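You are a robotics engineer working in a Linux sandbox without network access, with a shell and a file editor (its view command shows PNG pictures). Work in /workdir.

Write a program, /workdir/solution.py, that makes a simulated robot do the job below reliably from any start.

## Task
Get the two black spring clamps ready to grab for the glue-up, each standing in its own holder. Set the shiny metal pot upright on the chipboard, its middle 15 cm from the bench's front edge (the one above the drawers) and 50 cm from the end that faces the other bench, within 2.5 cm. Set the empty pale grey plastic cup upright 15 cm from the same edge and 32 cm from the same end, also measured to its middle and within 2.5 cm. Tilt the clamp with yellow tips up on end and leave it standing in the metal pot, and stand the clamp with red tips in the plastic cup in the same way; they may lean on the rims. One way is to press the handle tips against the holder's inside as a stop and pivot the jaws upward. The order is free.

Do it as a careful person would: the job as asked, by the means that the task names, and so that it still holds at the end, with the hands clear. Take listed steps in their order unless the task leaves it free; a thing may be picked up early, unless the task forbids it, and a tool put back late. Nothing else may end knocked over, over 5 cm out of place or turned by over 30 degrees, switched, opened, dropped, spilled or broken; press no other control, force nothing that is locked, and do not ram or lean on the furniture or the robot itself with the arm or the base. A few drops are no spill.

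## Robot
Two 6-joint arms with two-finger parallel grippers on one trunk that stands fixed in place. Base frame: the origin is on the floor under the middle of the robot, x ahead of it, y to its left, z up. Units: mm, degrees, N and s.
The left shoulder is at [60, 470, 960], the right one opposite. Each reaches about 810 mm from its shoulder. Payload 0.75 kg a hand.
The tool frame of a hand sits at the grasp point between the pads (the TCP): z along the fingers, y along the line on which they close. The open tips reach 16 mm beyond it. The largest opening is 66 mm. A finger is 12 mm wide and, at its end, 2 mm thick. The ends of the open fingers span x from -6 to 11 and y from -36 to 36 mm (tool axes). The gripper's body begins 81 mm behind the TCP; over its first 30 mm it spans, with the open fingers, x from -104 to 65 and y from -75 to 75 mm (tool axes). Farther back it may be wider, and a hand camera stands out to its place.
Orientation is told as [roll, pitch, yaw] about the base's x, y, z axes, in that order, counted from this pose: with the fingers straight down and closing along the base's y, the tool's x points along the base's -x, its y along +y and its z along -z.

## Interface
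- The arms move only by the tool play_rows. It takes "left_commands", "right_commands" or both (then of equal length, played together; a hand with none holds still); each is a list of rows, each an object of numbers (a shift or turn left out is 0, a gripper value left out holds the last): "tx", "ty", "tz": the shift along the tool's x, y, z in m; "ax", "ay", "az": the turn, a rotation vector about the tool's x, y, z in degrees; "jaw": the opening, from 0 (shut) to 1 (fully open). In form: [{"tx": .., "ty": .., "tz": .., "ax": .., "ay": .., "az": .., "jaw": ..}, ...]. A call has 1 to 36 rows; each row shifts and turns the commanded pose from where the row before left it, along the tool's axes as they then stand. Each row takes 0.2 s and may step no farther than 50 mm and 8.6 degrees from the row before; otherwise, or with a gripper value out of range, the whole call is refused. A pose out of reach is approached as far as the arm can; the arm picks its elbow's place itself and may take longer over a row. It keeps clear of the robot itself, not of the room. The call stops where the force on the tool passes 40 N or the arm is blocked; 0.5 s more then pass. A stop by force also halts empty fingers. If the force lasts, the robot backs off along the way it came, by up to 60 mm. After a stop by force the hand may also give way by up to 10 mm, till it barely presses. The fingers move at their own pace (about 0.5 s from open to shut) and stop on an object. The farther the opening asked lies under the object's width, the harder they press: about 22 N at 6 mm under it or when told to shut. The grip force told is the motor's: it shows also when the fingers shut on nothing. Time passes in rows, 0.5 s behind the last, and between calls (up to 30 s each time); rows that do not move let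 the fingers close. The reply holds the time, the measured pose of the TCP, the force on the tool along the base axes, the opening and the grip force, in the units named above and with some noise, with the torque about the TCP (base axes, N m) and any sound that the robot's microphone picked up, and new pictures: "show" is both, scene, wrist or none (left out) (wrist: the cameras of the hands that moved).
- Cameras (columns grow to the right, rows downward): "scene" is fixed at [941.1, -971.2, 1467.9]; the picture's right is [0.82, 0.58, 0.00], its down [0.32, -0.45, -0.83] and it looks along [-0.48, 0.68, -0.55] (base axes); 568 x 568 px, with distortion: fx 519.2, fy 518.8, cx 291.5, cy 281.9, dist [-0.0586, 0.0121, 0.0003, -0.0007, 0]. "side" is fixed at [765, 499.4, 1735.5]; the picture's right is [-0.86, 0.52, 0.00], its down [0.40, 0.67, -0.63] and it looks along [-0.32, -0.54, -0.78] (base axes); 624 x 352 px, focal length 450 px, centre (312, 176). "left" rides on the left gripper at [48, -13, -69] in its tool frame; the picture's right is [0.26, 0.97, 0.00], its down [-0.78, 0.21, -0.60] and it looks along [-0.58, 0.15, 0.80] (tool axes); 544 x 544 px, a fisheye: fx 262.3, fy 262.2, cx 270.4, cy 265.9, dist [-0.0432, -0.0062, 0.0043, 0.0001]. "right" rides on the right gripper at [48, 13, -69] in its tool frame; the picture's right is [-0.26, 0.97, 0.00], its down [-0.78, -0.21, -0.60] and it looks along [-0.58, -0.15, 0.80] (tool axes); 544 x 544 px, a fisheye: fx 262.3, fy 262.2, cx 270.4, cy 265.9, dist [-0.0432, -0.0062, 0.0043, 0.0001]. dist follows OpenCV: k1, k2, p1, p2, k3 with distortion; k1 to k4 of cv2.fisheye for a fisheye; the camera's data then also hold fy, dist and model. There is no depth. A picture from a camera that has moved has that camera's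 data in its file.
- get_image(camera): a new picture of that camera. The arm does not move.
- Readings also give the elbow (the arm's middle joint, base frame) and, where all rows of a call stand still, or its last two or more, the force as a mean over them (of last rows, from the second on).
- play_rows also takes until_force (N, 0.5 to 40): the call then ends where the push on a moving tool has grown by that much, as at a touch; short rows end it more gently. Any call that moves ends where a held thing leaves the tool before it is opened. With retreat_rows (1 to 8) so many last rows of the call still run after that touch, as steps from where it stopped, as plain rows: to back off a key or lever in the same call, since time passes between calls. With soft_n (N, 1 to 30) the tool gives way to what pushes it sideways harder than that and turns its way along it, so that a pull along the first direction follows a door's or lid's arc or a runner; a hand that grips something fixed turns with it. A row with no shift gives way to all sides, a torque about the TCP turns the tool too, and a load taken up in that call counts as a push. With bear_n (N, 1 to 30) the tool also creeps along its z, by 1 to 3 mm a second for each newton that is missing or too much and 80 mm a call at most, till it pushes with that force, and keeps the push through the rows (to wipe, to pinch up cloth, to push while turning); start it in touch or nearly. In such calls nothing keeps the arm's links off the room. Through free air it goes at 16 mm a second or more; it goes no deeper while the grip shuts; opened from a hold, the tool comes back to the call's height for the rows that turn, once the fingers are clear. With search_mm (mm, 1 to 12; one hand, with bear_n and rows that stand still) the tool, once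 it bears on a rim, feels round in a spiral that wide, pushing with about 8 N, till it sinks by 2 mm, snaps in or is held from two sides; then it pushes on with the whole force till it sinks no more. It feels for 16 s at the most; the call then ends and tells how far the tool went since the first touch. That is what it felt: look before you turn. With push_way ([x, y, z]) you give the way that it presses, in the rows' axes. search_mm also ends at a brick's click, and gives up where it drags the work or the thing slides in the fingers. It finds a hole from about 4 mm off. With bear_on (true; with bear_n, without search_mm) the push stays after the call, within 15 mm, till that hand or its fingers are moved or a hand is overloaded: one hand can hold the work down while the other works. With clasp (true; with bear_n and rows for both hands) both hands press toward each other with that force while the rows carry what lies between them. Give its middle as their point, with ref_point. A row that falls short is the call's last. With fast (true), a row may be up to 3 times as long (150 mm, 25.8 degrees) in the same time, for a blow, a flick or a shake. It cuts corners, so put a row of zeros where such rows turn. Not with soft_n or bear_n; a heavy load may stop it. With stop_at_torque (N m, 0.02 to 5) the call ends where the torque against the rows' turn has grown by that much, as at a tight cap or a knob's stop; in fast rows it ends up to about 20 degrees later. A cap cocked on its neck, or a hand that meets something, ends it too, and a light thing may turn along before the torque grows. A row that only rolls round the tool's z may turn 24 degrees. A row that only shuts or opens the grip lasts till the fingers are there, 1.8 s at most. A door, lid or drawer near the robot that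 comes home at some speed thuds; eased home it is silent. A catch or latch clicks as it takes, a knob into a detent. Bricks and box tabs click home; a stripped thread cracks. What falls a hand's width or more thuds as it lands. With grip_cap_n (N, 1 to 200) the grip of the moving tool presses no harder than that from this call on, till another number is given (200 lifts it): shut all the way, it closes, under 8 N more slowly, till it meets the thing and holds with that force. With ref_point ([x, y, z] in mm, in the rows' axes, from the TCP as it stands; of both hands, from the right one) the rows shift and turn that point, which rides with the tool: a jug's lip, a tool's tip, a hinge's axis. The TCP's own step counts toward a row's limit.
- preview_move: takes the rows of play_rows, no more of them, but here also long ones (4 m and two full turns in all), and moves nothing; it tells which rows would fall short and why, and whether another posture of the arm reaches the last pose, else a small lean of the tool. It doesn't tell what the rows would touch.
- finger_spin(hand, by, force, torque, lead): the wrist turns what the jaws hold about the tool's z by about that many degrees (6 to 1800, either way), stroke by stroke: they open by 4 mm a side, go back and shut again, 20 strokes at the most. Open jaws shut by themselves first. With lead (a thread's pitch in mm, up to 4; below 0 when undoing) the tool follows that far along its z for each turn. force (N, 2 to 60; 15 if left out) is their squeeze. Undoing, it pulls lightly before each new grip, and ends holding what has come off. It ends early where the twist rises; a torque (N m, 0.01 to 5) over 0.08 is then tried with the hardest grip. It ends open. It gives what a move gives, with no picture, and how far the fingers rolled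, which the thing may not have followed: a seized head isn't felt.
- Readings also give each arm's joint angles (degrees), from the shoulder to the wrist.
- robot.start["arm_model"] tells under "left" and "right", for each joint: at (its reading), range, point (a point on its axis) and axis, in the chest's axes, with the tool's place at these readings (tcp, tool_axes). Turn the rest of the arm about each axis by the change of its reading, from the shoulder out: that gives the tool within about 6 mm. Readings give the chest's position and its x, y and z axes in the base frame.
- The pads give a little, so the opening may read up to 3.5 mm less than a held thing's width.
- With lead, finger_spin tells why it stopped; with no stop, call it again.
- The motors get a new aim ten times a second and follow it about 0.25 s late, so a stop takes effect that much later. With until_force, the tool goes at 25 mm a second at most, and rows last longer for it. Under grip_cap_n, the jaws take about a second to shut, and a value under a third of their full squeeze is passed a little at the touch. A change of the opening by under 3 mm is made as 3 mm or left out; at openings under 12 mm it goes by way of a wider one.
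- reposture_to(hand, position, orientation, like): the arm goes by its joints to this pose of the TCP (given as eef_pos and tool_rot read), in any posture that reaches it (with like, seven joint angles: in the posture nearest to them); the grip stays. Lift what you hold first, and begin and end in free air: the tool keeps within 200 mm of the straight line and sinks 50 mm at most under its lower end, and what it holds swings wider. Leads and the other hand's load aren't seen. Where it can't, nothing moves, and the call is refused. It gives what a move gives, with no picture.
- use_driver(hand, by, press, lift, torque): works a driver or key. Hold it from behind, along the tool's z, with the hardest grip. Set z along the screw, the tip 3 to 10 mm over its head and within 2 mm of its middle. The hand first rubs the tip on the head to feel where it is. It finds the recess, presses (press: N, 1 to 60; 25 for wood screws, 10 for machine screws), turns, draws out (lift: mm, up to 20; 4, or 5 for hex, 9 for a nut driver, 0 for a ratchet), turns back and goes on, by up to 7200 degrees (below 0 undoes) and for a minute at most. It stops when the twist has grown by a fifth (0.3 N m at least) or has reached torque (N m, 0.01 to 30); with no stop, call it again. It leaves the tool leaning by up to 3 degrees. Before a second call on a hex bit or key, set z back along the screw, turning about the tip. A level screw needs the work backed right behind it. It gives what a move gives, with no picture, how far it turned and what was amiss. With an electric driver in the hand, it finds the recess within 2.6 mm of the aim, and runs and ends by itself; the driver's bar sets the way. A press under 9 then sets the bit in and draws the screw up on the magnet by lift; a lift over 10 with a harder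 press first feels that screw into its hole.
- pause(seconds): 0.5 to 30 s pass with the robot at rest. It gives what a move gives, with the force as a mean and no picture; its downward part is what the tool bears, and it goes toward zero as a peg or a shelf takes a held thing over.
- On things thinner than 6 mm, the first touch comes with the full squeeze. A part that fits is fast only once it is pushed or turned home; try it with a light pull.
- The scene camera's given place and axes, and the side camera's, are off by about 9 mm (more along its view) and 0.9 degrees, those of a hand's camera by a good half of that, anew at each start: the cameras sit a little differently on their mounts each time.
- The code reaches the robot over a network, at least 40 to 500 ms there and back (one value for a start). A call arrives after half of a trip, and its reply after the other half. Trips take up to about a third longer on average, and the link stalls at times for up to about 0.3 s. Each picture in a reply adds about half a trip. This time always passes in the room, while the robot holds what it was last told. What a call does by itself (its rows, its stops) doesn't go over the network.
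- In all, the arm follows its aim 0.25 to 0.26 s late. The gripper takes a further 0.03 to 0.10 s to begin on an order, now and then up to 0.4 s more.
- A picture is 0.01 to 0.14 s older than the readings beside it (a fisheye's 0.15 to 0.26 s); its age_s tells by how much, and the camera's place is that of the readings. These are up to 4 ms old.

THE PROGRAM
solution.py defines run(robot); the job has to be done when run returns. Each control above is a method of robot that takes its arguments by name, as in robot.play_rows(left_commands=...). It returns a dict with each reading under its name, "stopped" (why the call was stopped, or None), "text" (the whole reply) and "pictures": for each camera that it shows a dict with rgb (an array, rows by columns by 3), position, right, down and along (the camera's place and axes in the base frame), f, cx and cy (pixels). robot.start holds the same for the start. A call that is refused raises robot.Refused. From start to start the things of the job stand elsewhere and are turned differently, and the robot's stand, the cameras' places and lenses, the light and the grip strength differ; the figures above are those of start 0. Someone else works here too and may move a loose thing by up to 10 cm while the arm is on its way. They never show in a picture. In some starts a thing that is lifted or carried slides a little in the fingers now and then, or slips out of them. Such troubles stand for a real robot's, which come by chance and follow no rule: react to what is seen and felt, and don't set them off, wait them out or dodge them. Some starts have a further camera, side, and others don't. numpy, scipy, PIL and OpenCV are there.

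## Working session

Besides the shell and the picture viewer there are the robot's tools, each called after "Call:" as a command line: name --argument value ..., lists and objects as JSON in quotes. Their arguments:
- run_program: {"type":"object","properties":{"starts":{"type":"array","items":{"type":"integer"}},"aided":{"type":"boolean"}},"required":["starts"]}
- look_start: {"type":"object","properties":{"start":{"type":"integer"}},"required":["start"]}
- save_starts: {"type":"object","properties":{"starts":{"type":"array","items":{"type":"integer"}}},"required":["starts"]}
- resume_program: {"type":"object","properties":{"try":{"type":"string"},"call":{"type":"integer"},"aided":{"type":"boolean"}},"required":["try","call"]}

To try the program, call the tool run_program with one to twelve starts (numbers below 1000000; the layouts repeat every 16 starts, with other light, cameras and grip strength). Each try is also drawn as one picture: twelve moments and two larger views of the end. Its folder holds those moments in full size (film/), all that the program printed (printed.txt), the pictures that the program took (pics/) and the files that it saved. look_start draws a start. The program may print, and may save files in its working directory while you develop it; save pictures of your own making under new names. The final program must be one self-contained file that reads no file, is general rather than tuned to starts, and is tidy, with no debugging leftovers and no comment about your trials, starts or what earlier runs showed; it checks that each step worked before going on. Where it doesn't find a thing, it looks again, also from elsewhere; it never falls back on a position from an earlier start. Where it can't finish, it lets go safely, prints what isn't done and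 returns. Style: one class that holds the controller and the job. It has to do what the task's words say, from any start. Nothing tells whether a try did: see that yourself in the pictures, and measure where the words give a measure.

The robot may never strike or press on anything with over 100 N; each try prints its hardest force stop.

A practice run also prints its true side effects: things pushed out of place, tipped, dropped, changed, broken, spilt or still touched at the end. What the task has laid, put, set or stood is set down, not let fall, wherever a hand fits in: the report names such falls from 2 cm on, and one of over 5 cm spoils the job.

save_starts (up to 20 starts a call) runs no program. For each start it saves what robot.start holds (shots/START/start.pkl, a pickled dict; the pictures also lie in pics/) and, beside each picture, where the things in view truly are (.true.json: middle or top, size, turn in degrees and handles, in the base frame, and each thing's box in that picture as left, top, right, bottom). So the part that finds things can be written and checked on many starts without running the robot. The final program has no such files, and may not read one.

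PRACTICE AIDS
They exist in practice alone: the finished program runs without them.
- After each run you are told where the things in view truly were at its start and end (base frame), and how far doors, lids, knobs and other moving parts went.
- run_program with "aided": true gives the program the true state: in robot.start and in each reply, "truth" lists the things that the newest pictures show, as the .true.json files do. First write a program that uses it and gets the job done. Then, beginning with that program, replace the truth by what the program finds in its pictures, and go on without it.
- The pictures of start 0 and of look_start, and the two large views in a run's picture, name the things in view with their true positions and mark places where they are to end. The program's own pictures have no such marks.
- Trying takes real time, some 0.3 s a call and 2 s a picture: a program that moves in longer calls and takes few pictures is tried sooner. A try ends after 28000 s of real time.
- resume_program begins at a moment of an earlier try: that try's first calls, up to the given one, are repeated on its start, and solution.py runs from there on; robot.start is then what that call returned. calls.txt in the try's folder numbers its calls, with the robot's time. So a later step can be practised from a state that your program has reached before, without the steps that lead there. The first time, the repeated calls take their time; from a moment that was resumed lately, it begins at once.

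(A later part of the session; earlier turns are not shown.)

```bash
cd /workdir && wc -l src/*.py && cat src/60_job.py
```

```text
  100 src/10_geom.py
  269 src/20_view.py
  287 src/30_things.py
  140 src/40_arm.py
  120 src/50_plan.py
  575 src/60_job.py
 1491 total


# ----------------------------------------------------------------------------------- the job

HOLDER_OF = dict(zip(CLAMPS, HOLDERS))
TITLES = {'pot': 'the metal pot', 'cup': 'the plastic cup',
          'yellow': 'the clamp with yellow tips', 'red': 'the clamp with red tips'}
FROM_FRONT, FROM_END = 150.0, {'pot': 500.0, 'cup': 320.0}
# How far from its place a holder may be while it is empty, and once it has its clamp.
EMPTY_TOLERANCE, FULL_TOLERANCE = 9, 20
# The squeeze of a clamp that stands in a holder, and the least with which it is put in.
WEDGED, LEAST_SQUEEZE = 6.5, 11
# How far a fit may move a thing: three shifts, three turns and the squeeze.
UPRIGHT = [15, 15, 1, 0.5, 0.5, 0.01, 0.01]
LYING = [15, 15, 1.5, 2, 2, 10, 0.01]
FLAT = [15, 15, 0.2, 0.1, 0.1, 10, 0.01]
FREE = [6, 6, 6, 6, 6, 6, 8]
PINCHED = [3, 3, 3, 2, 2, 0.01, 0.01]
# The share of its outline that has to be borne out for a thing to count as seen. More is asked
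# where a chance likeness is to be feared.
SEEN, PLAINLY_SEEN = 0.45, 0.58
# Places to look from: ahead of and inward from the shoulder, the hand's lean and its turn.
LOOKOUTS = (((290, 330, 12, 0), (330, 170, 22, -20), (300, 20, 25, -30)),
            ((340, 280, 15, -50), (380, 60, 25, 15), (230, 160, 0, -70)))
PARKING = (280, 0, 20, -30)
MOST_TRIES = 10


class Setback(Exception):
    """A step didn't go as planned; the job carries on from what is seen next."""


class Job:
    """The controller of both arms, what it knows of the bench, and the steps of the job."""

    def __init__(self, robot):
        self.robot, self.state = robot, robot.start
        self.arms = {hand: make_arm(robot.start, hand) for hand in ('left', 'right')}
        self.fixed_cameras = [name for name in robot.start['pictures'] if name not in self.arms]
        self.map, self.bench = None, None
        # Each thing as it was last seen, and the names of those that have to be looked for.
        self.things, self.unsure = {}, set(TITLES)
        self.tries = Counter()

    # ------------------------------------------------------------------------------- readings

    def joints(self, arm):
        return np.array(self.state[arm.name + '_joint angles'], float)[JOINTS]

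    def reading(self, arm):
        return pose(self.state[arm.name + '_eef_pos'], tool_axes(self.state[arm.name + '_tool_rot']))

    def tool(self, arm):
        """The tool's true frame, as well as it is known."""
        return true_frame(arm, self.joints(arm))

    def opening(self, arm):
        return self.state[arm.name + '_grip_width']

    def carried(self, arm):
        """The hand's load, with its frame in the base frame."""
        return make_thing(arm.load.name, self.tool(arm) @ arm.load.frame, arm.load.squeeze)

    # --------------------------------------------------------------------------------- moving

    def play(self, arm, rows, **options):
        for first in range(0, len(rows), 36):
            try:
                self.state = self.robot.play_rows(**{arm.name + '_commands': rows[first:first + 36]}, **options)
                trouble = self.state['stopped'] or ('out of reach' in self.state['text'] and 'out of reach')
            except self.robot.Refused as refusal:
                trouble = str(refusal)
            if trouble:
                arm.command, arm.aim = self.reading(arm), self.joints(arm)
                raise Setback(f'the {arm.name} arm stopped short ({trouble})')

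    def follow(self, arm, path):
        """Take the arm through these joint angles."""
        joints, frames = self.joints(arm), []
        lead = np.clip(arm.aim - joints, -MOST_LEAD, MOST_LEAD)
        for target in path:
            way = np.sign(target - joints) * (np.abs(target - joints) > 0.1)
            lead = np.where(way == 0, lead, way * np.maximum(way * lead, LEAST_LEAD))
            joints, arm.aim = target, target + lead
            frames.append(forward(arm, arm.aim)[0])
        rows = rows_along(arm.command, frames)
        arm.command, arm.parked = frames[-1], False
        self.play(arm, rows)

    def move(self, arm, goal, step=8):
        """Move straight to a true frame."""
        path = joint_path(arm, line(self.tool(arm), goal, step, 3))
        if path is None:
            raise Setback(f'the {arm.name} arm cannot reach that far')
        self.follow(arm, path)

    def rise(self, arm, height, step=8):
        self.move(arm, shifted(self.tool(arm), height * UP), step)

    def settle(self, arm, goal, tolerance=1.5):
        """Move to a true frame and take up what the soft joints leave of the way."""
        for _ in range(6):
            miss = difference(goal, self.tool(arm))
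            if np.linalg.norm(miss[:3]) < tolerance and np.linalg.norm(miss[3:]) < tolerance:
                break
            self.move(arm, goal)

    def way(self, arm, joints, goal, load):
        """A route for the hand, empty or with a load (a thing in the tool's frame)."""
        if load is None:
            return route(arm, joints, goal, HAND, self.posts(arm), 24)
        return route(arm, joints, goal, np.vstack([HAND, hull_of(load)]), self.posts(arm, load.name), 12,
                     straight=load.name in HOLDERS)

    def travel(self, arm, goal):
        """Go to a true frame round whatever is in the way, with the other arm parked."""
        for other in self.arms.values():
            if other is not arm:
                self.park(other)
        self.go(arm, goal)

    def go(self, arm, goal):
        path = self.way(arm, self.joints(arm), goal, arm.load)
        if path is None:
            raise Setback(f'the {arm.name} arm finds no free way')
        self.follow(arm, path)

    def park(self, arm):
        if not arm.parked:
            self.go(arm, self.lookout(arm, *PARKING))
            arm.parked = True

    @staticmethod
    def lookout(arm, ahead, inward, lean, yaw):
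        return pose(at_height(arm.shoulder + [ahead, -arm.side * inward, 0], BENCH_Z + 205),
                    tool_axes([0, lean, -arm.side * yaw]))

    def set_jaws(self, arm, jaw):
        self.play(arm, [{'jaw': jaw}] * 3)

    def posts(self, arm, *left_out):
        """What this arm has to keep clear of."""
        far = 1e5
        posts = [[0, 0, far, BENCH_Z]]
        if self.bench is not None:
            posts.append([*transform(self.bench, [CLEAR_STRIP + far, 0, 0])[:2], far, BENCH_Z + 35])
        for each in self.arms.values():
            posts.append([*each.shoulder[:2], 70, BENCH_Z + 200])
            if each is not arm:
                posts.append([*self.lookout(each, *PARKING)[:2, 3], 120, far])
        for name, thing in self.things.items():
            if name not in left_out:
                posts += posts_of(thing)
        return np.array(posts)

    # -------------------------------------------------------------------------------- looking

    def take_picture(self, arm):
        self.play(arm, [{'tx': 0.0}], show='wrist')
        view = make_view(arm.name, self.state['pictures'][arm.name])
        view.joints, view.opening = self.joints(arm), self.opening(arm)
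        view.nominal_mount = np.linalg.inv(self.reading(arm)) @ view.given
        return view

    def look(self, arm):
        """A new view from a hand, placed by the grain; it also corrects the arm's offsets."""
        view = self.take_picture(arm)
        mask_fingers(view, arm.mount, view.opening)
        view.frame = self.tool(arm) @ arm.mount
        if arm.load is None and register(view, self.map):
            learn_offsets(arm, view.joints, view.frame @ np.linalg.inv(arm.mount))
            self.map = merge_grain(self.map, view)
        self.robot.keep(view, self.things)  # DEV
        return view

    def survey(self):
        """Look over the bench from both hands: calibrates them, maps the grain and finds the edges."""
        views = []
        for arm in self.arms.values():
            own = []
            for place in LOOKOUTS[(self.tries[self.survey, ] - 1) % 2]:
                self.go(arm, self.lookout(arm, *place))
                own.append(self.take_picture(arm))
            self.park(arm)
            arm.mount, arm.looks = fit_mount(own, own[-1].nominal_mount, self.opening(arm)), []
            if arm.mount is None:
                raise Setback(f'the {arm.name} hand does not make out its fingers')
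            for view in own:
                mask_fingers(view, arm.mount, view.opening)
                view.frame = view.given = forward(arm, view.joints)[0] @ arm.mount
            views += own
        views += [make_view(name, self.robot.get_image(camera=name)['pictures'][name]) for name in self.fixed_cameras]
        adjust_views(views, self.survey_covariance(views))
        self.map = (np.zeros(MAP_SIZE, np.float32),) * 2
        for view in views:
            self.map = merge_grain(self.map, view)
            if view.name in self.arms:
                arm = self.arms[view.name]
                learn_offsets(arm, view.joints, view.frame @ np.linalg.inv(arm.mount))
        self.bench = find_bench(views)
        if self.bench is None:
            raise Setback("the bench's edges are not seen")
        self.search(TITLES, views)

    def survey_covariance(self, views):
        """How the errors of the views' frames hang together: those of one hand share its offsets."""
        covariance = np.zeros((len(views), 6, len(views), 6))
        for i, a in enumerate(views):
            if a.name not in self.arms:
                covariance[i, :, i] = np.diag([7, 7, 7, 0.6, 0.6, 0.6]) ** 2
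                continue
            covariance[i, :, i] = np.diag(LOOK_SIGMA ** 2)
            for j, b in enumerate(views):
                if b.name == a.name:
                    effects = [offset_effects(self.arms[a.name], v.joints, v.frame[:3, 3]) * OFFSET_SIGMA for v in (a, b)]
                    covariance[i, :, j] += effects[0] @ effects[1].T
        return covariance.reshape(6 * len(views), -1)

    def note(self, thing, least=SEEN):
        """Take a fit for true if enough of its outline bears it out. Tells whether it does."""
        self.robot.note('   fit', thing.name, thing.frame[:3, 3].round(1), round(angle_between(thing.frame[:3, 0], UP)), round(thing.squeeze, 1), round(thing.share, 2), thing.marks)  # DEV
        if thing.share < least:
            self.unsure.add(thing.name)
            return False
        self.things[thing.name] = thing
        self.unsure.discard(thing.name)
        self.tries[self.look_for, thing.name] = 0
        return True

    def confirm(self, name, views):
        """Fit a thing anew near where it was last seen. Tells whether it is there."""
        frame = self.things[name].frame
        if name in HOLDERS:
            return self.note(best_fit(views, [make_thing(name, pose(at_height(frame[:3, 3], BENCH_Z), np.eye(3)))], UPRIGHT))
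        if is_on_end(name, frame):
            return self.confirm_standing(name, views, [heading(frame[:3, 2])])
        flat = pose(at_height(frame[:3, 3], BENCH_Z + CLAMP_HALF_THICKNESS), turn(heading(frame[:3, 0]) * UP))
        return self.note(best_fit(views, [make_thing(name, flat)], LYING))

    def confirm_standing(self, name, views, facings):
        """Tells whether a clamp is seen in its holder, facing one of these ways."""
        holder = self.things[HOLDER_OF[name]]
        guesses = [make_thing(name, standing_frame(holder, facing, 2, lean), WEDGED)
                   for facing, lean in product(facings, range(-24, 25, 8))]
        clamp = best_fit(views, guesses, FREE, holder)
        clamp.share *= abs(clamp.squeeze - WEDGED) < 8
        return self.note(clamp, SEEN if len(facings) == 1 else PLAINLY_SEEN)

    def search(self, names, views):
        """Look anywhere on the bench for those of these things that are in doubt."""
        wanted, close, fits = self.unsure.intersection(names), [view for view in views if view.fisheye], []
        for kinds, find in ((HOLDERS, holder_guesses), (CLAMPS, clamp_guesses)):
            if wanted.intersection(kinds):
                fits += [best_fit(close, [make_thing(name, guess)], FLAT)
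                         for guess, name in product(find(views, self.bench), wanted.intersection(kinds))]
        for thing in sorted(fits, key=lambda thing: -thing.share):
            taken = any(np.linalg.norm(other.frame[:3, 3] - thing.frame[:3, 3]) < 30
                        for name, other in self.things.items() if name not in self.unsure)
            if thing.name in self.unsure and not taken and kind_by_colour(close, thing) == thing.name:
                if not self.note(thing, PLAINLY_SEEN if thing.name in HOLDERS else SEEN) and thing.share > 0.35:
                    self.things.setdefault(thing.name, thing)

    def locate(self, arm, name):
        """Look for a thing from where the hand is. Gives how far it is from where it was thought."""
        views, before = [self.look(arm)], self.things[name]
        if not self.confirm(name, views):
            self.search([name], views)
            raise Setback(f'{TITLES[name]} is not where it was')
        return np.abs(hull_of(self.things[name]).mean(0) - hull_of(before).mean(0)).max()

    def vantages(self, point):
        """Arms and frames from which to look down at a slant on this place, the nearest first."""
        options = []
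        for arm, yaw in product(self.arms.values(), range(-120, 121, 30)):
            frame = pose(at_height(point - 55 * level(yaw), BENCH_Z + 225), tool_axes([0, -28, yaw]))
            if room(arm, [frame], self.posts(arm)) > 10:
                options.append((np.abs(inverse(arm, frame) - self.joints(arm)).sum(), arm, frame))
        return [option[1:] for option in sorted(options, key=lambda option: option[0])]

    def look_for(self, name):
        """Look for a thing that is in doubt: by turns at where it was, each time from elsewhere,
        and all over the bench."""
        attempt, overall = divmod(max(self.tries[self.look_for, name] - 1, 0), 2)
        vantages = self.vantages(self.things[name].frame[:3, 3]) if name in self.things else []
        if vantages and not overall:
            arm, frame = vantages[3 * attempt % len(vantages)]
            tours = [(arm, [frame])]
        else:
            tours = [(arm, [self.lookout(arm, *place) for place in LOOKOUTS[(attempt + 1) % 2]])
                     for arm in self.arms.values()]
        clamp, holder = next(pair for pair in HOLDER_OF.items() if name in pair)
        for arm, frames in tours:
            views = []
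            for frame in frames:
                self.travel(arm, frame)
                views.append(self.look(arm))
            for each in (holder, clamp):
                if each in self.unsure and not (each in self.things and self.confirm(each, views)):
                    self.search([each], views)
            if clamp in self.unsure and holder not in self.unsure:
                toward_arm = heading(arm.shoulder - self.things[holder].frame[:3, 3])
                self.confirm_standing(clamp, views[:1], toward_arm + np.arange(-80, 81, 20))
            if name not in self.unsure:
                break

    def check_load(self, arm):
        """See how the load lies in the fingers. Gives the view, with the load masked."""
        view, expected = self.look(arm), self.carried(arm)
        load = fit_shape([view], expected, FREE if expected.name in CLAMPS else PINCHED, (24, 16, 10, 6, 4, 2.5))
        if load.share < SEEN and load.name in CLAMPS:
            grip = pose(transform(np.linalg.inv(arm.load.frame), PAD), np.eye(3))
            slips = [grip @ pose([slide, 0, 0], turn([0, angle, 0])) @ np.linalg.inv(grip)
                     for slide, angle in product((-15, 0, 15), range(-45, 46, 15))]
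            load = best_fit([view], [make_thing(load.name, expected.frame @ slip, expected.squeeze) for slip in slips], FREE)
        self.robot.note('   load', load.name, difference(load.frame, expected.frame).round(1), transform(np.linalg.inv(load.frame) @ self.tool(arm), PAD).round(1), round(load.squeeze, 1), round(load.share, 2), load.marks, self.state[arm.name + '_finger_force'])  # DEV
        if load.share < SEEN or (load.name in CLAMPS and self.opening(arm) < 20):
            raise Setback(f'{TITLES[load.name]} is not properly in the hand')
        arm.load = make_thing(load.name, np.linalg.inv(self.tool(arm)) @ load.frame, load.squeeze)
        mask_thing(view, load)
        return view

    # ------------------------------------------------------------------------------- choosing

    def goal(self, holder):
        return transform(self.bench, [FROM_FRONT, -FROM_END[holder], 0])

    def is_placed(self, holder, tolerance):
        return holder not in self.unsure and \
            np.linalg.norm((self.things[holder].frame[:3, 3] - self.goal(holder))[:2]) < tolerance

    def is_standing(self, clamp):
        names = clamp, HOLDER_OF[clamp]
        return self.unsure.isdisjoint(names) and stands_in(*map(self.things.get, names))

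    def room_at(self, arm, name, frame, tools):
        """The room that the hand has at these frames, while it handles a thing at that frame."""
        within = [HOLDER_OF[name]] if is_on_end(name, frame) else []
        return room(arm, tools, self.posts(arm, name, *within))

    def choose(self, name, grasps, goals):
        """The arm, grasp and goal that leave the most room, or None."""
        frame, options = self.things[name].frame, []
        for arm, grasp in product(self.arms.values(), grasps):
            first = self.room_at(arm, name, frame, stations(frame, grasp))
            if first < 3:
                continue
            joints = inverse(arm, frame @ grasp.frame)
            for goal in goals:
                tool = goal @ grasp.frame
                last = self.room_at(arm, name, goal, [tool, shifted(tool, 75 * UP)])
                if last >= 3:
                    effort = np.abs(inverse(arm, tool) - joints).sum() / 60
                    options.append((first + last - grasp.cost - effort, arm, grasp, joints, goal))
        for _, arm, grasp, joints, goal in sorted(options, key=lambda option: -option[0])[:12]:
            above = shifted(goal @ grasp.frame, (HOLDER_HEIGHT + 10) * is_on_end(name, goal) * UP)
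            if self.way(arm, joints, above, make_thing(name, np.linalg.inv(grasp.frame))) is not None:
                return arm, grasp, goal
        return None

    def resting_places(self, name):
        """Free places to lay a clamp down, near to it, from which a hand can squeeze it."""
        reserved = [[*self.goal(holder)[:2], HOLDER_RADIUS, BENCH_Z + HOLDER_HEIGHT] for holder in HOLDERS]
        arm = min(self.arms.values(), key=lambda arm: np.linalg.norm(arm.shoulder - self.goal(HOLDER_OF[name])))
        posts = np.vstack([self.posts(arm, name), reserved])
        frames = [self.bench @ pose([depth, -along, CLAMP_HALF_THICKNESS], turn(yaw * UP))
                  for depth, along, yaw in product((100, 140, 180), range(90, 1000, 30), range(0, 360, 30))]
        places = []
        for frame in sorted(frames, key=lambda frame: np.linalg.norm((frame - self.things[name].frame)[:3, 3])):
            hull = hull_of(make_thing(name, frame))
            if bench_margin(self.bench, hull).min() > 20 and clearance(hull, posts[1:]) > 20 and \
                    room(arm, stations(frame, squeezing_grasps()[2]), posts) > 10:
                places.append(frame)
            if len(places) == 24:
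                break
        return places

    # ------------------------------------------------------------------------------- handling

    def pick(self, arm, name, grasp):
        """Close in on a thing, looking again at each stage, and grip it."""
        def station(index):
            return stations(self.things[name].frame, grasp)[index]

        tolerance = 1.5 if name in CLAMPS else 3
        self.travel(arm, station(0))
        if self.locate(arm, name) > 15:
            raise Setback(f'{TITLES[name]} has moved')
        self.move(arm, station(1))
        self.locate(arm, name)
        self.settle(arm, station(1), tolerance)
        self.settle(arm, station(2), tolerance)
        self.locate(arm, name)
        self.settle(arm, station(3), tolerance)
        self.set_jaws(arm, 0.0)
        arm.gripped_at = self.tool(arm)
        arm.load = make_thing(name, np.linalg.inv(arm.gripped_at) @ self.things[name].frame, 18.0 if grasp.slide else 0.0)
        if name in CLAMPS:
            self.check_load(arm)

    def release(self, arm):
        thing, arm.load = self.carried(arm), None
        self.things[thing.name] = make_thing(thing.name, thing.frame)
        self.unsure.add(thing.name)
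        self.set_jaws(arm, 1.0)

    def set_down(self, arm, goal):
        """Carry the load to a frame on the bench, let go, and see where it has come to rest."""
        name = arm.load.name
        self.travel(arm, shifted(goal @ np.linalg.inv(arm.load.frame), 15 * UP))
        self.check_load(arm)
        tool = goal @ np.linalg.inv(arm.load.frame)
        self.settle(arm, shifted(tool, 10 * UP), 2.5)
        self.move(arm, shifted(tool, -3 * UP), 3)
        self.release(arm)
        self.rise(arm, 75)
        self.locate(arm, name)

    def place_holder(self, name):
        plan = self.choose(name, wall_grasps(), [pose(self.goal(name), turn(yaw * UP)) for yaw in range(0, 360, 30)])
        if plan is None:
            raise Setback(f'no way is found to carry {TITLES[name]}')
        arm, grasp, goal = plan
        self.pick(arm, name, grasp)
        self.set_down(arm, goal)

    def shift_clamp(self, name):
        """Lay a clamp where it is out of the way and easy to take."""
        grasps = squeezing_grasps() if is_on_end(name, self.things[name].frame) else plain_grasps()
        plan = self.choose(name, grasps, self.resting_places(name))
        if plan is None:
            raise Setback(f'no way is found to shift {TITLES[name]}')
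        arm, grasp, goal = plan
        self.pick(arm, name, grasp)
        self.set_down(arm, goal)

    def stand_clamp(self, name):
        holder = HOLDER_OF[name]
        goals = [standing_frame(self.things[holder], facing) for facing in range(0, 360, 15)]
        plan = self.choose(name, squeezing_grasps(), goals)
        if plan is None:
            self.shift_clamp(name)
            return
        arm, grasp, goal = plan
        self.pick(arm, name, grasp)
        self.travel(arm, shifted(goal, (HOLDER_HEIGHT + 10) * UP) @ np.linalg.inv(arm.load.frame))
        self.insert(arm, holder, heading(goal[:3, 2]))
        self.release(arm)
        # The open fingers first rise to where the clamp is slim, so as not to drag it along.
        tool = self.tool(arm)
        self.move(arm, shifted(tool, 32 * UP), 4)
        self.move(arm, shifted(tool, 55 * UP - 70 * tool[:3, 2]), 6)
        self.look_for(holder)
        for clamp in CLAMPS:
            if clamp != name and self.is_standing(clamp):
                self.unsure |= {clamp, HOLDER_OF[clamp]}

    def insert(self, arm, holder, facing):
        """Lower the squeezed handles into the holder till they stand on its floor."""
        def tool_for(lift):
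            return standing_frame(self.things[holder], facing, lift) @ np.linalg.inv(arm.load.frame)

        name = arm.load.name
        for first in (True, False):
            # A view with a load is not placed by the grain, so the holder is fitted more loosely.
            seen = best_fit([self.check_load(arm)], [self.things[holder]], np.multiply(UPRIGHT, [1, 1, 3, 2, 2, 1, 1]))
            if (first or seen.marks > 40) and not (self.note(seen) and self.is_placed(holder, FULL_TOLERANCE)):
                raise Setback(f'{TITLES[holder]} is not where it was')
            lowest = max(4, BENCH_Z + HOLDER_HEIGHT + 4 - transform(tool_for(0), HEEL)[2])
            if arm.load.squeeze < LEAST_SQUEEZE or lowest > 16 or \
                    self.room_at(arm, name, tool_for(0) @ arm.load.frame, [tool_for(lowest)]) < 0:
                raise Setback(f'{TITLES[name]} has slid in the fingers')
            self.settle(arm, tool_for(HOLDER_HEIGHT + 3))
        self.unsure.add(holder)
        for lift in (HOLDER_HEIGHT - 16, 27, lowest):
            self.settle(arm, tool_for(lift), 3)
            self.robot.note('   lower', lift, difference(self.tool(arm), tool_for(lift)).round(1))  # DEV
            if self.tool(arm)[2, 3] > tool_for(lift)[2, 3] + 8:
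                raise Setback('the handles have caught on the rim')

    def put_back(self, arm):
        """Lower the load onto the bench: as it was found, if the hand can, or else where it is."""
        def grounded(tool):
            lowest = hull_of(make_thing(name, tool @ arm.load.frame, arm.load.squeeze))[:, 2].min()
            return shifted(tool, (BENCH_Z - 2 - lowest) * UP)

        name = arm.load.name
        found = self.things[name].frame
        tool = found @ np.linalg.inv(arm.load.frame)
        try:
            self.travel(arm, shifted(grounded(tool if self.room_at(arm, name, found, [tool]) > 0 else arm.gripped_at), 17 * UP))
        finally:
            self.move(arm, grounded(self.tool(arm)), 3)

    def still_holds(self, arm):
        try:
            self.check_load(arm)
            return True
        except Setback:
            return arm.load.name in CLAMPS and self.opening(arm) > 15

    def recover(self, arm):
        """After a setback: put back what the hand holds, open it and draw it clear."""
        if arm.load is not None:
            try:
                if self.still_holds(arm):
                    self.put_back(arm)
            finally:
                self.release(arm)
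        elif self.opening(arm) < OPENING - 5:
            self.set_jaws(arm, 1.0)
        height = BENCH_Z + 125 - self.tool(arm)[2, 3]
        if height > 10:
            self.rise(arm, height)

    # --------------------------------------------------------------------------- the whole job

    def in_the_way(self, holder):
        """The things that keep a holder from its place."""
        hull = hull_of(make_thing(holder, pose(self.goal(holder), np.eye(3))))
        return [name for name, thing in self.things.items()
                if name != holder and name not in self.unsure and clearance(hull, np.array(posts_of(thing))) < 8]

    def open_steps(self):
        """The steps that can be taken now, each a method and its arguments, the most pressing first."""
        if self.bench is None:
            yield self.survey,
            return
        yield from ((self.look_for, name) for name in TITLES if name in self.unsure)
        blockers, ready = [], []
        for clamp, holder in HOLDER_OF.items():
            if holder in self.unsure:
                continue
            if self.is_standing(clamp):
                blockers += [] if self.is_placed(holder, FULL_TOLERANCE) else [clamp]
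            elif self.is_placed(holder, EMPTY_TOLERANCE) or \
                    (self.tries[self.place_holder, holder] > 2 and self.is_placed(holder, FULL_TOLERANCE)):
                ready += [] if clamp in self.unsure else [clamp]
            elif self.in_the_way(holder):
                blockers += [name for name in self.in_the_way(holder) if name in CLAMPS]
            elif clamp not in self.unsure:
                yield self.place_holder, holder
        yield from ((self.shift_clamp, clamp) for clamp in blockers)
        yield from ((self.stand_clamp, clamp) for clamp in ready)

    def attempt(self, method, *arguments):
        """Take a step. Tells whether it went through."""
        try:
            method(*arguments)
            return True
        except Setback as setback:
            print(f'Setback: {setback}.')
            return False

    def report(self):
        undone = [f'{TITLES[holder]} is not seen at its place' for holder in HOLDERS
                  if not self.is_placed(holder, FULL_TOLERANCE)]
        undone += [f'{TITLES[clamp]} is not seen standing in {TITLES[holder]}' for clamp, holder in HOLDER_OF.items()
                   if not self.is_standing(clamp)]
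        print(f"Not done: {'; '.join(undone)}." if undone else 'Both clamps stand in their holders.')

    def run(self):
        while True:
            step = next((step for step in self.open_steps() if self.tries[step] < MOST_TRIES), None)
            if step is None:
                break
            self.tries[step] += 1
            print(step[0].__name__, *step[1:])  # DEV
            if not self.attempt(*step):
                for arm in self.arms.values():
                    for _ in range(2):
                        if self.attempt(self.recover, arm):
                            break
        for arm in self.arms.values():
            self.attempt(self.park, arm)
        self.report()
```

```bash
cd /workdir && cat src/10_geom.py src/40_arm.py src/50_plan.py
```

```text
"""Set a pot and a cup at their places on the bench and stand a spring clamp in each.

The arms' readings are too rough for this, so the chipboard's grain serves as the reference: a
survey maps it, and each later picture of a hand's camera is matched to that map, which tells
where the hand truly is. Things are found by their outlines. Units are mm and degrees.
"""
from collections import Counter
from itertools import product
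from types import SimpleNamespace

import cv2
import numpy as np
from scipy.ndimage import map_coordinates
from scipy.spatial.transform import Rotation

UP = np.array([0.0, 0.0, 1.0])
BENCH_Z = 860.0


# ---------------------------------------------------------------------------------- geometry

def unit(v):
    v = np.asarray(v, float)
    return v / np.maximum(np.linalg.norm(v, axis=-1, keepdims=True), 1e-12)


def turn(vector):
    """The rotation matrix of a rotation vector in degrees."""
    return cv2.Rodrigues(np.radians(np.asarray(vector, float)))[0]


def turn_vector(matrix):
    return np.degrees(Rotation.from_matrix(matrix).as_rotvec())


def angle_between(a, b):
    return np.degrees(np.arccos(np.clip(unit(a) @ unit(b), -1, 1)))


def level(degrees):
    """The level unit vector with that heading."""
    return np.array([np.cos(np.radians(degrees)), np.sin(np.radians(degrees)), 0.0])


def heading(v):
    return np.degrees(np.arctan2(v[1], v[0]))


def at_height(p, z):
    return np.array([p[0], p[1], z], float)


def pose(position, rotation):
    matrix = np.eye(4)
    matrix[:3, :3], matrix[:3, 3] = rotation, position
    return matrix


def tool_axes(roll_pitch_yaw):
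    return Rotation.from_euler('xyz', roll_pitch_yaw, degrees=True).as_matrix() @ np.diag([-1.0, 1, -1])


def nearest_rotation(matrix):
    u, _, v = np.linalg.svd(np.asarray(matrix, float))
    return u @ v


def transform(frame, points):
    return np.asarray(points, float) @ frame[:3, :3].T + frame[:3, 3]


def nudged(frame, change):
    """The frame shifted by change[:3] and turned about its origin by change[3:], in base axes."""
    return pose(frame[:3, 3] + change[:3], turn(change[3:]) @ frame[:3, :3])


def shifted(frame, shift):
    return pose(frame[:3, 3] + shift, frame[:3, :3])


def difference(goal, frame):
    """The change that nudges frame to goal."""
    return np.r_[goal[:3, 3] - frame[:3, 3], turn_vector(goal[:3, :3] @ frame[:3, :3].T)]


def jacobian(function, x, step=1e-3):
    value = function(x)
    return value, np.stack([(function(x + step * e) - value) / step for e in np.eye(len(x))], -1)


def robust_fit(residuals, x, sigma, scale, rounds=4):
    """Gauss-Newton on residuals in pixels, heeding outliers little; x has a prior of 0 +- sigma."""
    prior = 1 / np.asarray(sigma, float) ** 2
    for _ in range(rounds):
        r, j = jacobian(residuals, x)
        weighted = j / (1 + (r[:, None] / scale) ** 2) ** 2
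        x = x - np.linalg.solve(weighted.T @ j + np.diag(prior), weighted.T @ r + prior * x)
    return x


# -------------------------------------------------------------------------------------- arms

JOINTS = [0, 1, 3, 4, 5, 6]
# How far the joints, and the arm's foot as a whole, may truly be from where they are read.
OFFSET_SIGMA = np.array([0.6, 0.6, 0.6, 1.5, 3, 3, 2, 2, 4, 0.1, 0.1, 0.2])
LOOK_SIGMA = np.array([1, 1, 1, 0.25, 0.25, 0.25])
# A joint only moves when its aim leads it by enough to overcome its friction.
LEAST_LEAD, MOST_LEAD = np.array([0.1, 0.7, 0.25, 0.2, 0.2, 0.2]), np.array([0.8, 2, 1.3, 1.5, 1.2, 1.3])


def make_arm(start, hand):
    model = start['arm_model'][hand]
    chest = pose(start['chest position'], nearest_rotation(np.transpose(start['chest axes'])))
    points = transform(chest, model['point'])[JOINTS]
    arm = SimpleNamespace(
        name=hand, side=1 if hand == 'left' else -1, at=np.array(model['at'])[JOINTS],
        limits=np.array(model['range'])[JOINTS].T, points=points, shoulder=points[1],
        axes=unit(np.array(model['axis'])[JOINTS] @ chest[:3, :3].T),
        tool=chest @ pose(model['tcp'], nearest_rotation(np.transpose(model['tool_axes']))),
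        command=pose(start[hand + '_eef_pos'], tool_axes(start[hand + '_tool_rot'])),
        aim=np.array(start[hand + '_joint angles'], float)[JOINTS],
        mount=None, offsets=np.zeros(12), looks=[], load=None, gripped_at=None, parked=False)
    # With all joints at zero the arm points straight up, and each axis lies along y or z.
    tool, points, axes = forward(arm, np.zeros(6))
    arm.links = np.diff([*points[[1, 2, 4]], tool[:3, 3]], axis=0)
    arm.signs = np.sign(axes.sum(1))
    return arm


def forward(arm, joints):
    """The tool's frame at these joint angles, and a point on and the axis of each joint."""
    chain, points, axes = np.eye(4), [], []
    for point, axis, change in zip(arm.points, arm.axes, joints - arm.at):
        points.append(transform(chain, point))
        axes.append(chain[:3, :3] @ axis)
        rotation = turn(axis * change)
        chain = chain @ pose(point - rotation @ point, rotation)
    return chain @ arm.tool, np.array(points), np.array(axes)


def joint_effects(points, axes, point):
    """How a frame at this point moves for one degree of each joint."""
    return np.r_[np.radians(np.cross(axes, point - points)).T, axes.T]


def offset_effects(arm, joints, point):
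    """How a frame at this point moves for each of the arm's offsets."""
    _, points, axes = forward(arm, joints)
    foot = joint_effects(np.tile(arm.shoulder, (3, 1)), np.eye(3), point)
    return np.c_[joint_effects(points, axes, point), np.eye(6)[:, :3], foot]


def foot_frame(arm):
    rotation = turn(arm.offsets[9:])
    return pose(arm.shoulder - rotation @ arm.shoulder + arm.offsets[6:9], rotation)


def true_frame(arm, joints):
    """Where the tool truly is when the joints read so."""
    return foot_frame(arm) @ forward(arm, joints + arm.offsets[:6])[0]


def inverse(arm, goal):
    """The joint readings that truly put the tool at the goal, elbow up; None if it is too far."""
    goal = np.linalg.inv(foot_frame(arm)) @ goal
    upper, fore, hand = np.linalg.norm(arm.links, axis=1)
    wrist = goal[:3, 3] - hand * goal[:3, 2] - arm.shoulder
    span = np.linalg.norm(wrist)
    if not 0.2 < span / (upper + fore) < 0.99:
        return None
    bend = np.degrees(np.arccos((span ** 2 - upper ** 2 - fore ** 2) / (2 * upper * fore)))
    rise = np.degrees(np.arccos((span ** 2 + upper ** 2 - fore ** 2) / (2 * upper * span)))
    crook = angle_between(arm.links[0], UP)
    joints = [heading(wrist), angle_between(wrist, UP) - rise - crook, bend + crook]
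    rest = (turn(joints[0] * UP) @ turn([0, joints[1] + joints[2], 0])).T @ goal[:3, :3]
    joints += [heading(rest[:, 2]), angle_between(rest[:, 2], UP), heading(rest[2] * [-1, 1, 1])]
    return arm.signs * joints - arm.offsets[:6]


def freedom(arm, joints):
    """How many degrees the posture is from the joints' ends and from a stretched wrist or elbow."""
    if joints is None:
        return -np.inf
    return min(*(joints - arm.limits[0]), *(arm.limits[1] - joints), joints[4] - 12, joints[2] - 25)


def learn_offsets(arm, joints, seen):
    """Refit the arm's offsets with one more sight of the tool's true frame; the newest counts most."""
    arm.looks.append((joints, seen))
    for _ in range(2):
        matrix = np.diag(1 / OFFSET_SIGMA ** 2)
        gradient = matrix @ arm.offsets
        for age, (then, frame) in enumerate(reversed(arm.looks[-12:])):
            sigma = LOOK_SIGMA * (0.3 if age == 0 else 1.5)
            effects = offset_effects(arm, then, frame[:3, 3]) / sigma[:, None]
            matrix += effects.T @ effects
            gradient -= effects.T @ (difference(frame, true_frame(arm, then)) / sigma)
        arm.offsets = arm.offsets - np.linalg.solve(matrix, gradient)


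def line(start, goal, step=20, turn_step=6):
    """Frames along the straight way to the goal, the start left out."""
    change = difference(goal, start)
    count = int(max(1, np.ceil(np.linalg.norm(change[:3]) / step), np.ceil(np.linalg.norm(change[3:]) / turn_step)))
    return [nudged(start, change * (i + 1) / count) for i in range(count)]


def joint_path(arm, frames):
    """The joint angles along these frames; None where one is out of reach or the wrist would whirl."""
    path = [inverse(arm, frame) for frame in frames]
    if min(freedom(arm, joints) for joints in path) < 0 or np.abs(np.diff(path, axis=0)).max(initial=0) > 30:
        return None


def sweep(start, goal, step=4):
    """Joint angles along the even way from one posture to another, the start left out."""
    count = int(max(1, np.ceil(np.linalg.norm((goal - start) * [1.3, 1.3, 1, 0.6, 0.7, 0.6]) / step)))
    return [start + (goal - start) * (i + 1) / count for i in range(count)]


def hand_axes(pointing, closing):
    """The tool's axes with the fingers pointing so and closing along that line."""
    z = unit(pointing)
    y = unit(closing - (closing @ z) * z)
    return np.c_[np.cross(y, z), y, z]


def rows_along(start, frames):
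    """The rows of play_rows that take the command from start through the frames."""
    rows = []
    for goal in frames:
        for frame in line(start, goal, 48, 8):
            step = np.linalg.inv(start) @ frame
            rows.append(dict(zip(('tx', 'ty', 'tz', 'ax', 'ay', 'az'),
                                 map(float, [*step[:3, 3] / 1000, *turn_vector(step[:3, :3])]))))
            start = frame
    return rows




# ---------------------------------------------------------------------------------- planning
# Whatever may be in the way is a set of upright posts: x, y, radius and the height of the top.

CLEAR_STRIP = 310.0
CLAMP_SPINE = np.array([[x, side * np.interp(x, [-80, -40, 0, 35, 62], [39, 32, 20, 19, 4]), 0]
                        for x in np.linspace(-78, 60, 10) for side in (-1, 1)])
# In the tool's frame: the middle of the pads, and the fingers' edge that comes nearest to a rim.
PAD, HEEL = np.array([4.0, 0, 9]), np.array([17.0, 0, -15])


def hand_hull():
    """Points on the open hand in the tool's frame, without the last 12 mm of the fingers."""
    sections = (((-3, 12), (33, 39), 5), ((-6, 17), (33, 46), -15), ((-8, 24), (43, 63), -35), ((-12, 28), (48, 75), -58))
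    fingers = [[x, side * y, z] for xs, ys, z in sections for x in xs for y in ys for side in (-1, 1)]
    camera = [[x, y, -55] for x in (33, 63) for y in (-28, 0, 28)]
    body = [[x, y, z] for x in np.linspace(-104, 65, 6) for y in np.linspace(-75, 75, 9) for z in (-81, -111)]
    return np.vstack([fingers, camera, body, ring(50, -160, 8), ring(45, -200, 8)])


HAND = hand_hull()


def hull_of(thing):
    """Points on a thing, in the base frame."""
    if thing.name in HOLDERS:
        return placed(thing, np.vstack([ring(HOLDER_RADIUS, z, 16) for z in (0, HOLDER_HEIGHT)]))
    return placed(thing, np.vstack([CLAMP_SPINE * [1.1, 1.18, 0] + z * CLAMP_HALF_THICKNESS * UP for z in (-1, 1)]))


def posts_of(thing):
    if thing.name in HOLDERS:
        x, y, z = thing.frame[:3, 3]
        return [[x, y, HOLDER_RADIUS, z + HOLDER_HEIGHT]]
    return [[x, y, 11, z + CLAMP_HALF_THICKNESS] for x, y, z in placed(thing, CLAMP_SPINE)]


def clearance(points, posts):
    points = np.reshape(points, (-1, 1, 3))
    gap = np.hypot(points[..., 0] - posts[:, 0], points[..., 1] - posts[:, 1]) - posts[:, 2]
    rise = points[..., 2] - posts[:, 3]
    return np.where((gap > 0) & (rise > 0), np.hypot(gap, rise), np.maximum(gap, rise)).min()


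def room(arm, frames, posts):
    """The least margin, in mm or degrees, that the hand and its joints have at these frames."""
    least = 15.0
    for frame in frames:
        least = min(least, freedom(arm, inverse(arm, frame)), clearance(transform(frame, HAND), posts))
        if least < 0:
            break
    return least


def route(arm, joints, goal, hull, posts, margin, straight=False):
    """Joint angles to the goal: up as far as needed, across and down. None if there is no such way.

    A straight way keeps a load level."""
    start = true_frame(arm, joints)
    lifts = (0, 15, 30, 45, 65, 90, 120, 160)
    for first, last in sorted(product(lifts, lifts), key=lambda pair: max(pair) + 1.5 * pair[0] + pair[1]):
        a, b = shifted(start, first * UP), shifted(goal, last * UP)
        if min(clearance(transform(frame, hull), posts) for frame in (a, b)) < margin:
            continue
        up, down = joint_path(arm, line(start, a)) if first else [joints], joint_path(arm, [b, *line(b, goal)])
        if up is None or down is None:
            continue
        across = joint_path(arm, [a, *line(a, b, 15, 4)]) if straight else sweep(up[-1], down[0])
        if across is not None and all(clearance(transform(true_frame(arm, q), hull), posts) >= margin for q in across):
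            return [*up, *across, *down]
    return None


def make_grasp(point, pointing, closing, slide=0.0, cost=0.0):
    """A grasp in a thing's frame. The fingers come down `slide` mm farther along its x."""
    axes = hand_axes(pointing, closing)
    return SimpleNamespace(frame=pose(point - axes @ PAD, axes), slide=slide, cost=cost)


def stations(frame, grasp):
    """The tool's frames on the way to a grasp: high above, close above, down beside it, and on it."""
    entry = shifted(frame @ shifted(grasp.frame, [grasp.slide, 0, 0]), 3 * UP)
    return shifted(entry, 68 * UP), shifted(entry, 32 * UP), entry, frame @ grasp.frame


def wall_grasps():
    """A holder is too wide for the hand, so the fingers pinch its wall."""
    return [make_grasp((HOLDER_RADIUS - HOLDER_WALL / 2) * level(place) + (HOLDER_HEIGHT - 16) * UP,
                       turn(lean * level(place)) @ -UP, side * level(place), cost=abs(lean) / 15)
            for place, side, lean in product(range(0, 360, 30), (-1, 1), (-20, 0, 20))]


def squeezing_grasps():
    """A clamp's handles only fit into a holder when pressed together, so it is gripped as far
    behind the pivot as the fingers open. They lean, so as to point down still when it is on end."""
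    return [make_grasp(np.array([-26.0, 0, -0.5]), turn([0, lean, 0]) @ -UP, np.array([0, 1.0, 0]), 28, abs(lean - 29) / 3)
            for lean in (21, 25, 29, 33)]


def plain_grasps():
    """Grasps that serve to shift a lying clamp."""
    return [make_grasp(np.array([x, 0, 0]), turn([0, lean, 0]) @ -UP, np.array([0, side, 0]), cost=(abs(lean) + x) / 10)
            for x, side, lean in product((0.0, 15.0, 30.0), (-1.0, 1.0), (-20, 0, 20))]


def standing_frame(holder, facing, lift=0.0, lean=0.0):
    """The frame of a clamp that stands jaws up in a holder, with its top side facing that heading."""
    face = level(facing)
    axes = np.c_[UP, np.cross(face, UP), face] @ turn([0, lean, 0])
    return pose(holder.frame[:3, 3] + (HOLDER_FLOOR + lift) * UP - HANDLE_END * axes[:, 0], axes)


def is_on_end(name, frame):
    return name in CLAMPS and angle_between(frame[:3, 0], UP) < 40


def stands_in(clamp, holder):
    foot = transform(clamp.frame, [HANDLE_END, 0, 0]) - holder.frame[:3, 3]
    return is_on_end(clamp.name, clamp.frame) and np.hypot(*foot[:2]) < 22 and foot[2] < 20
```

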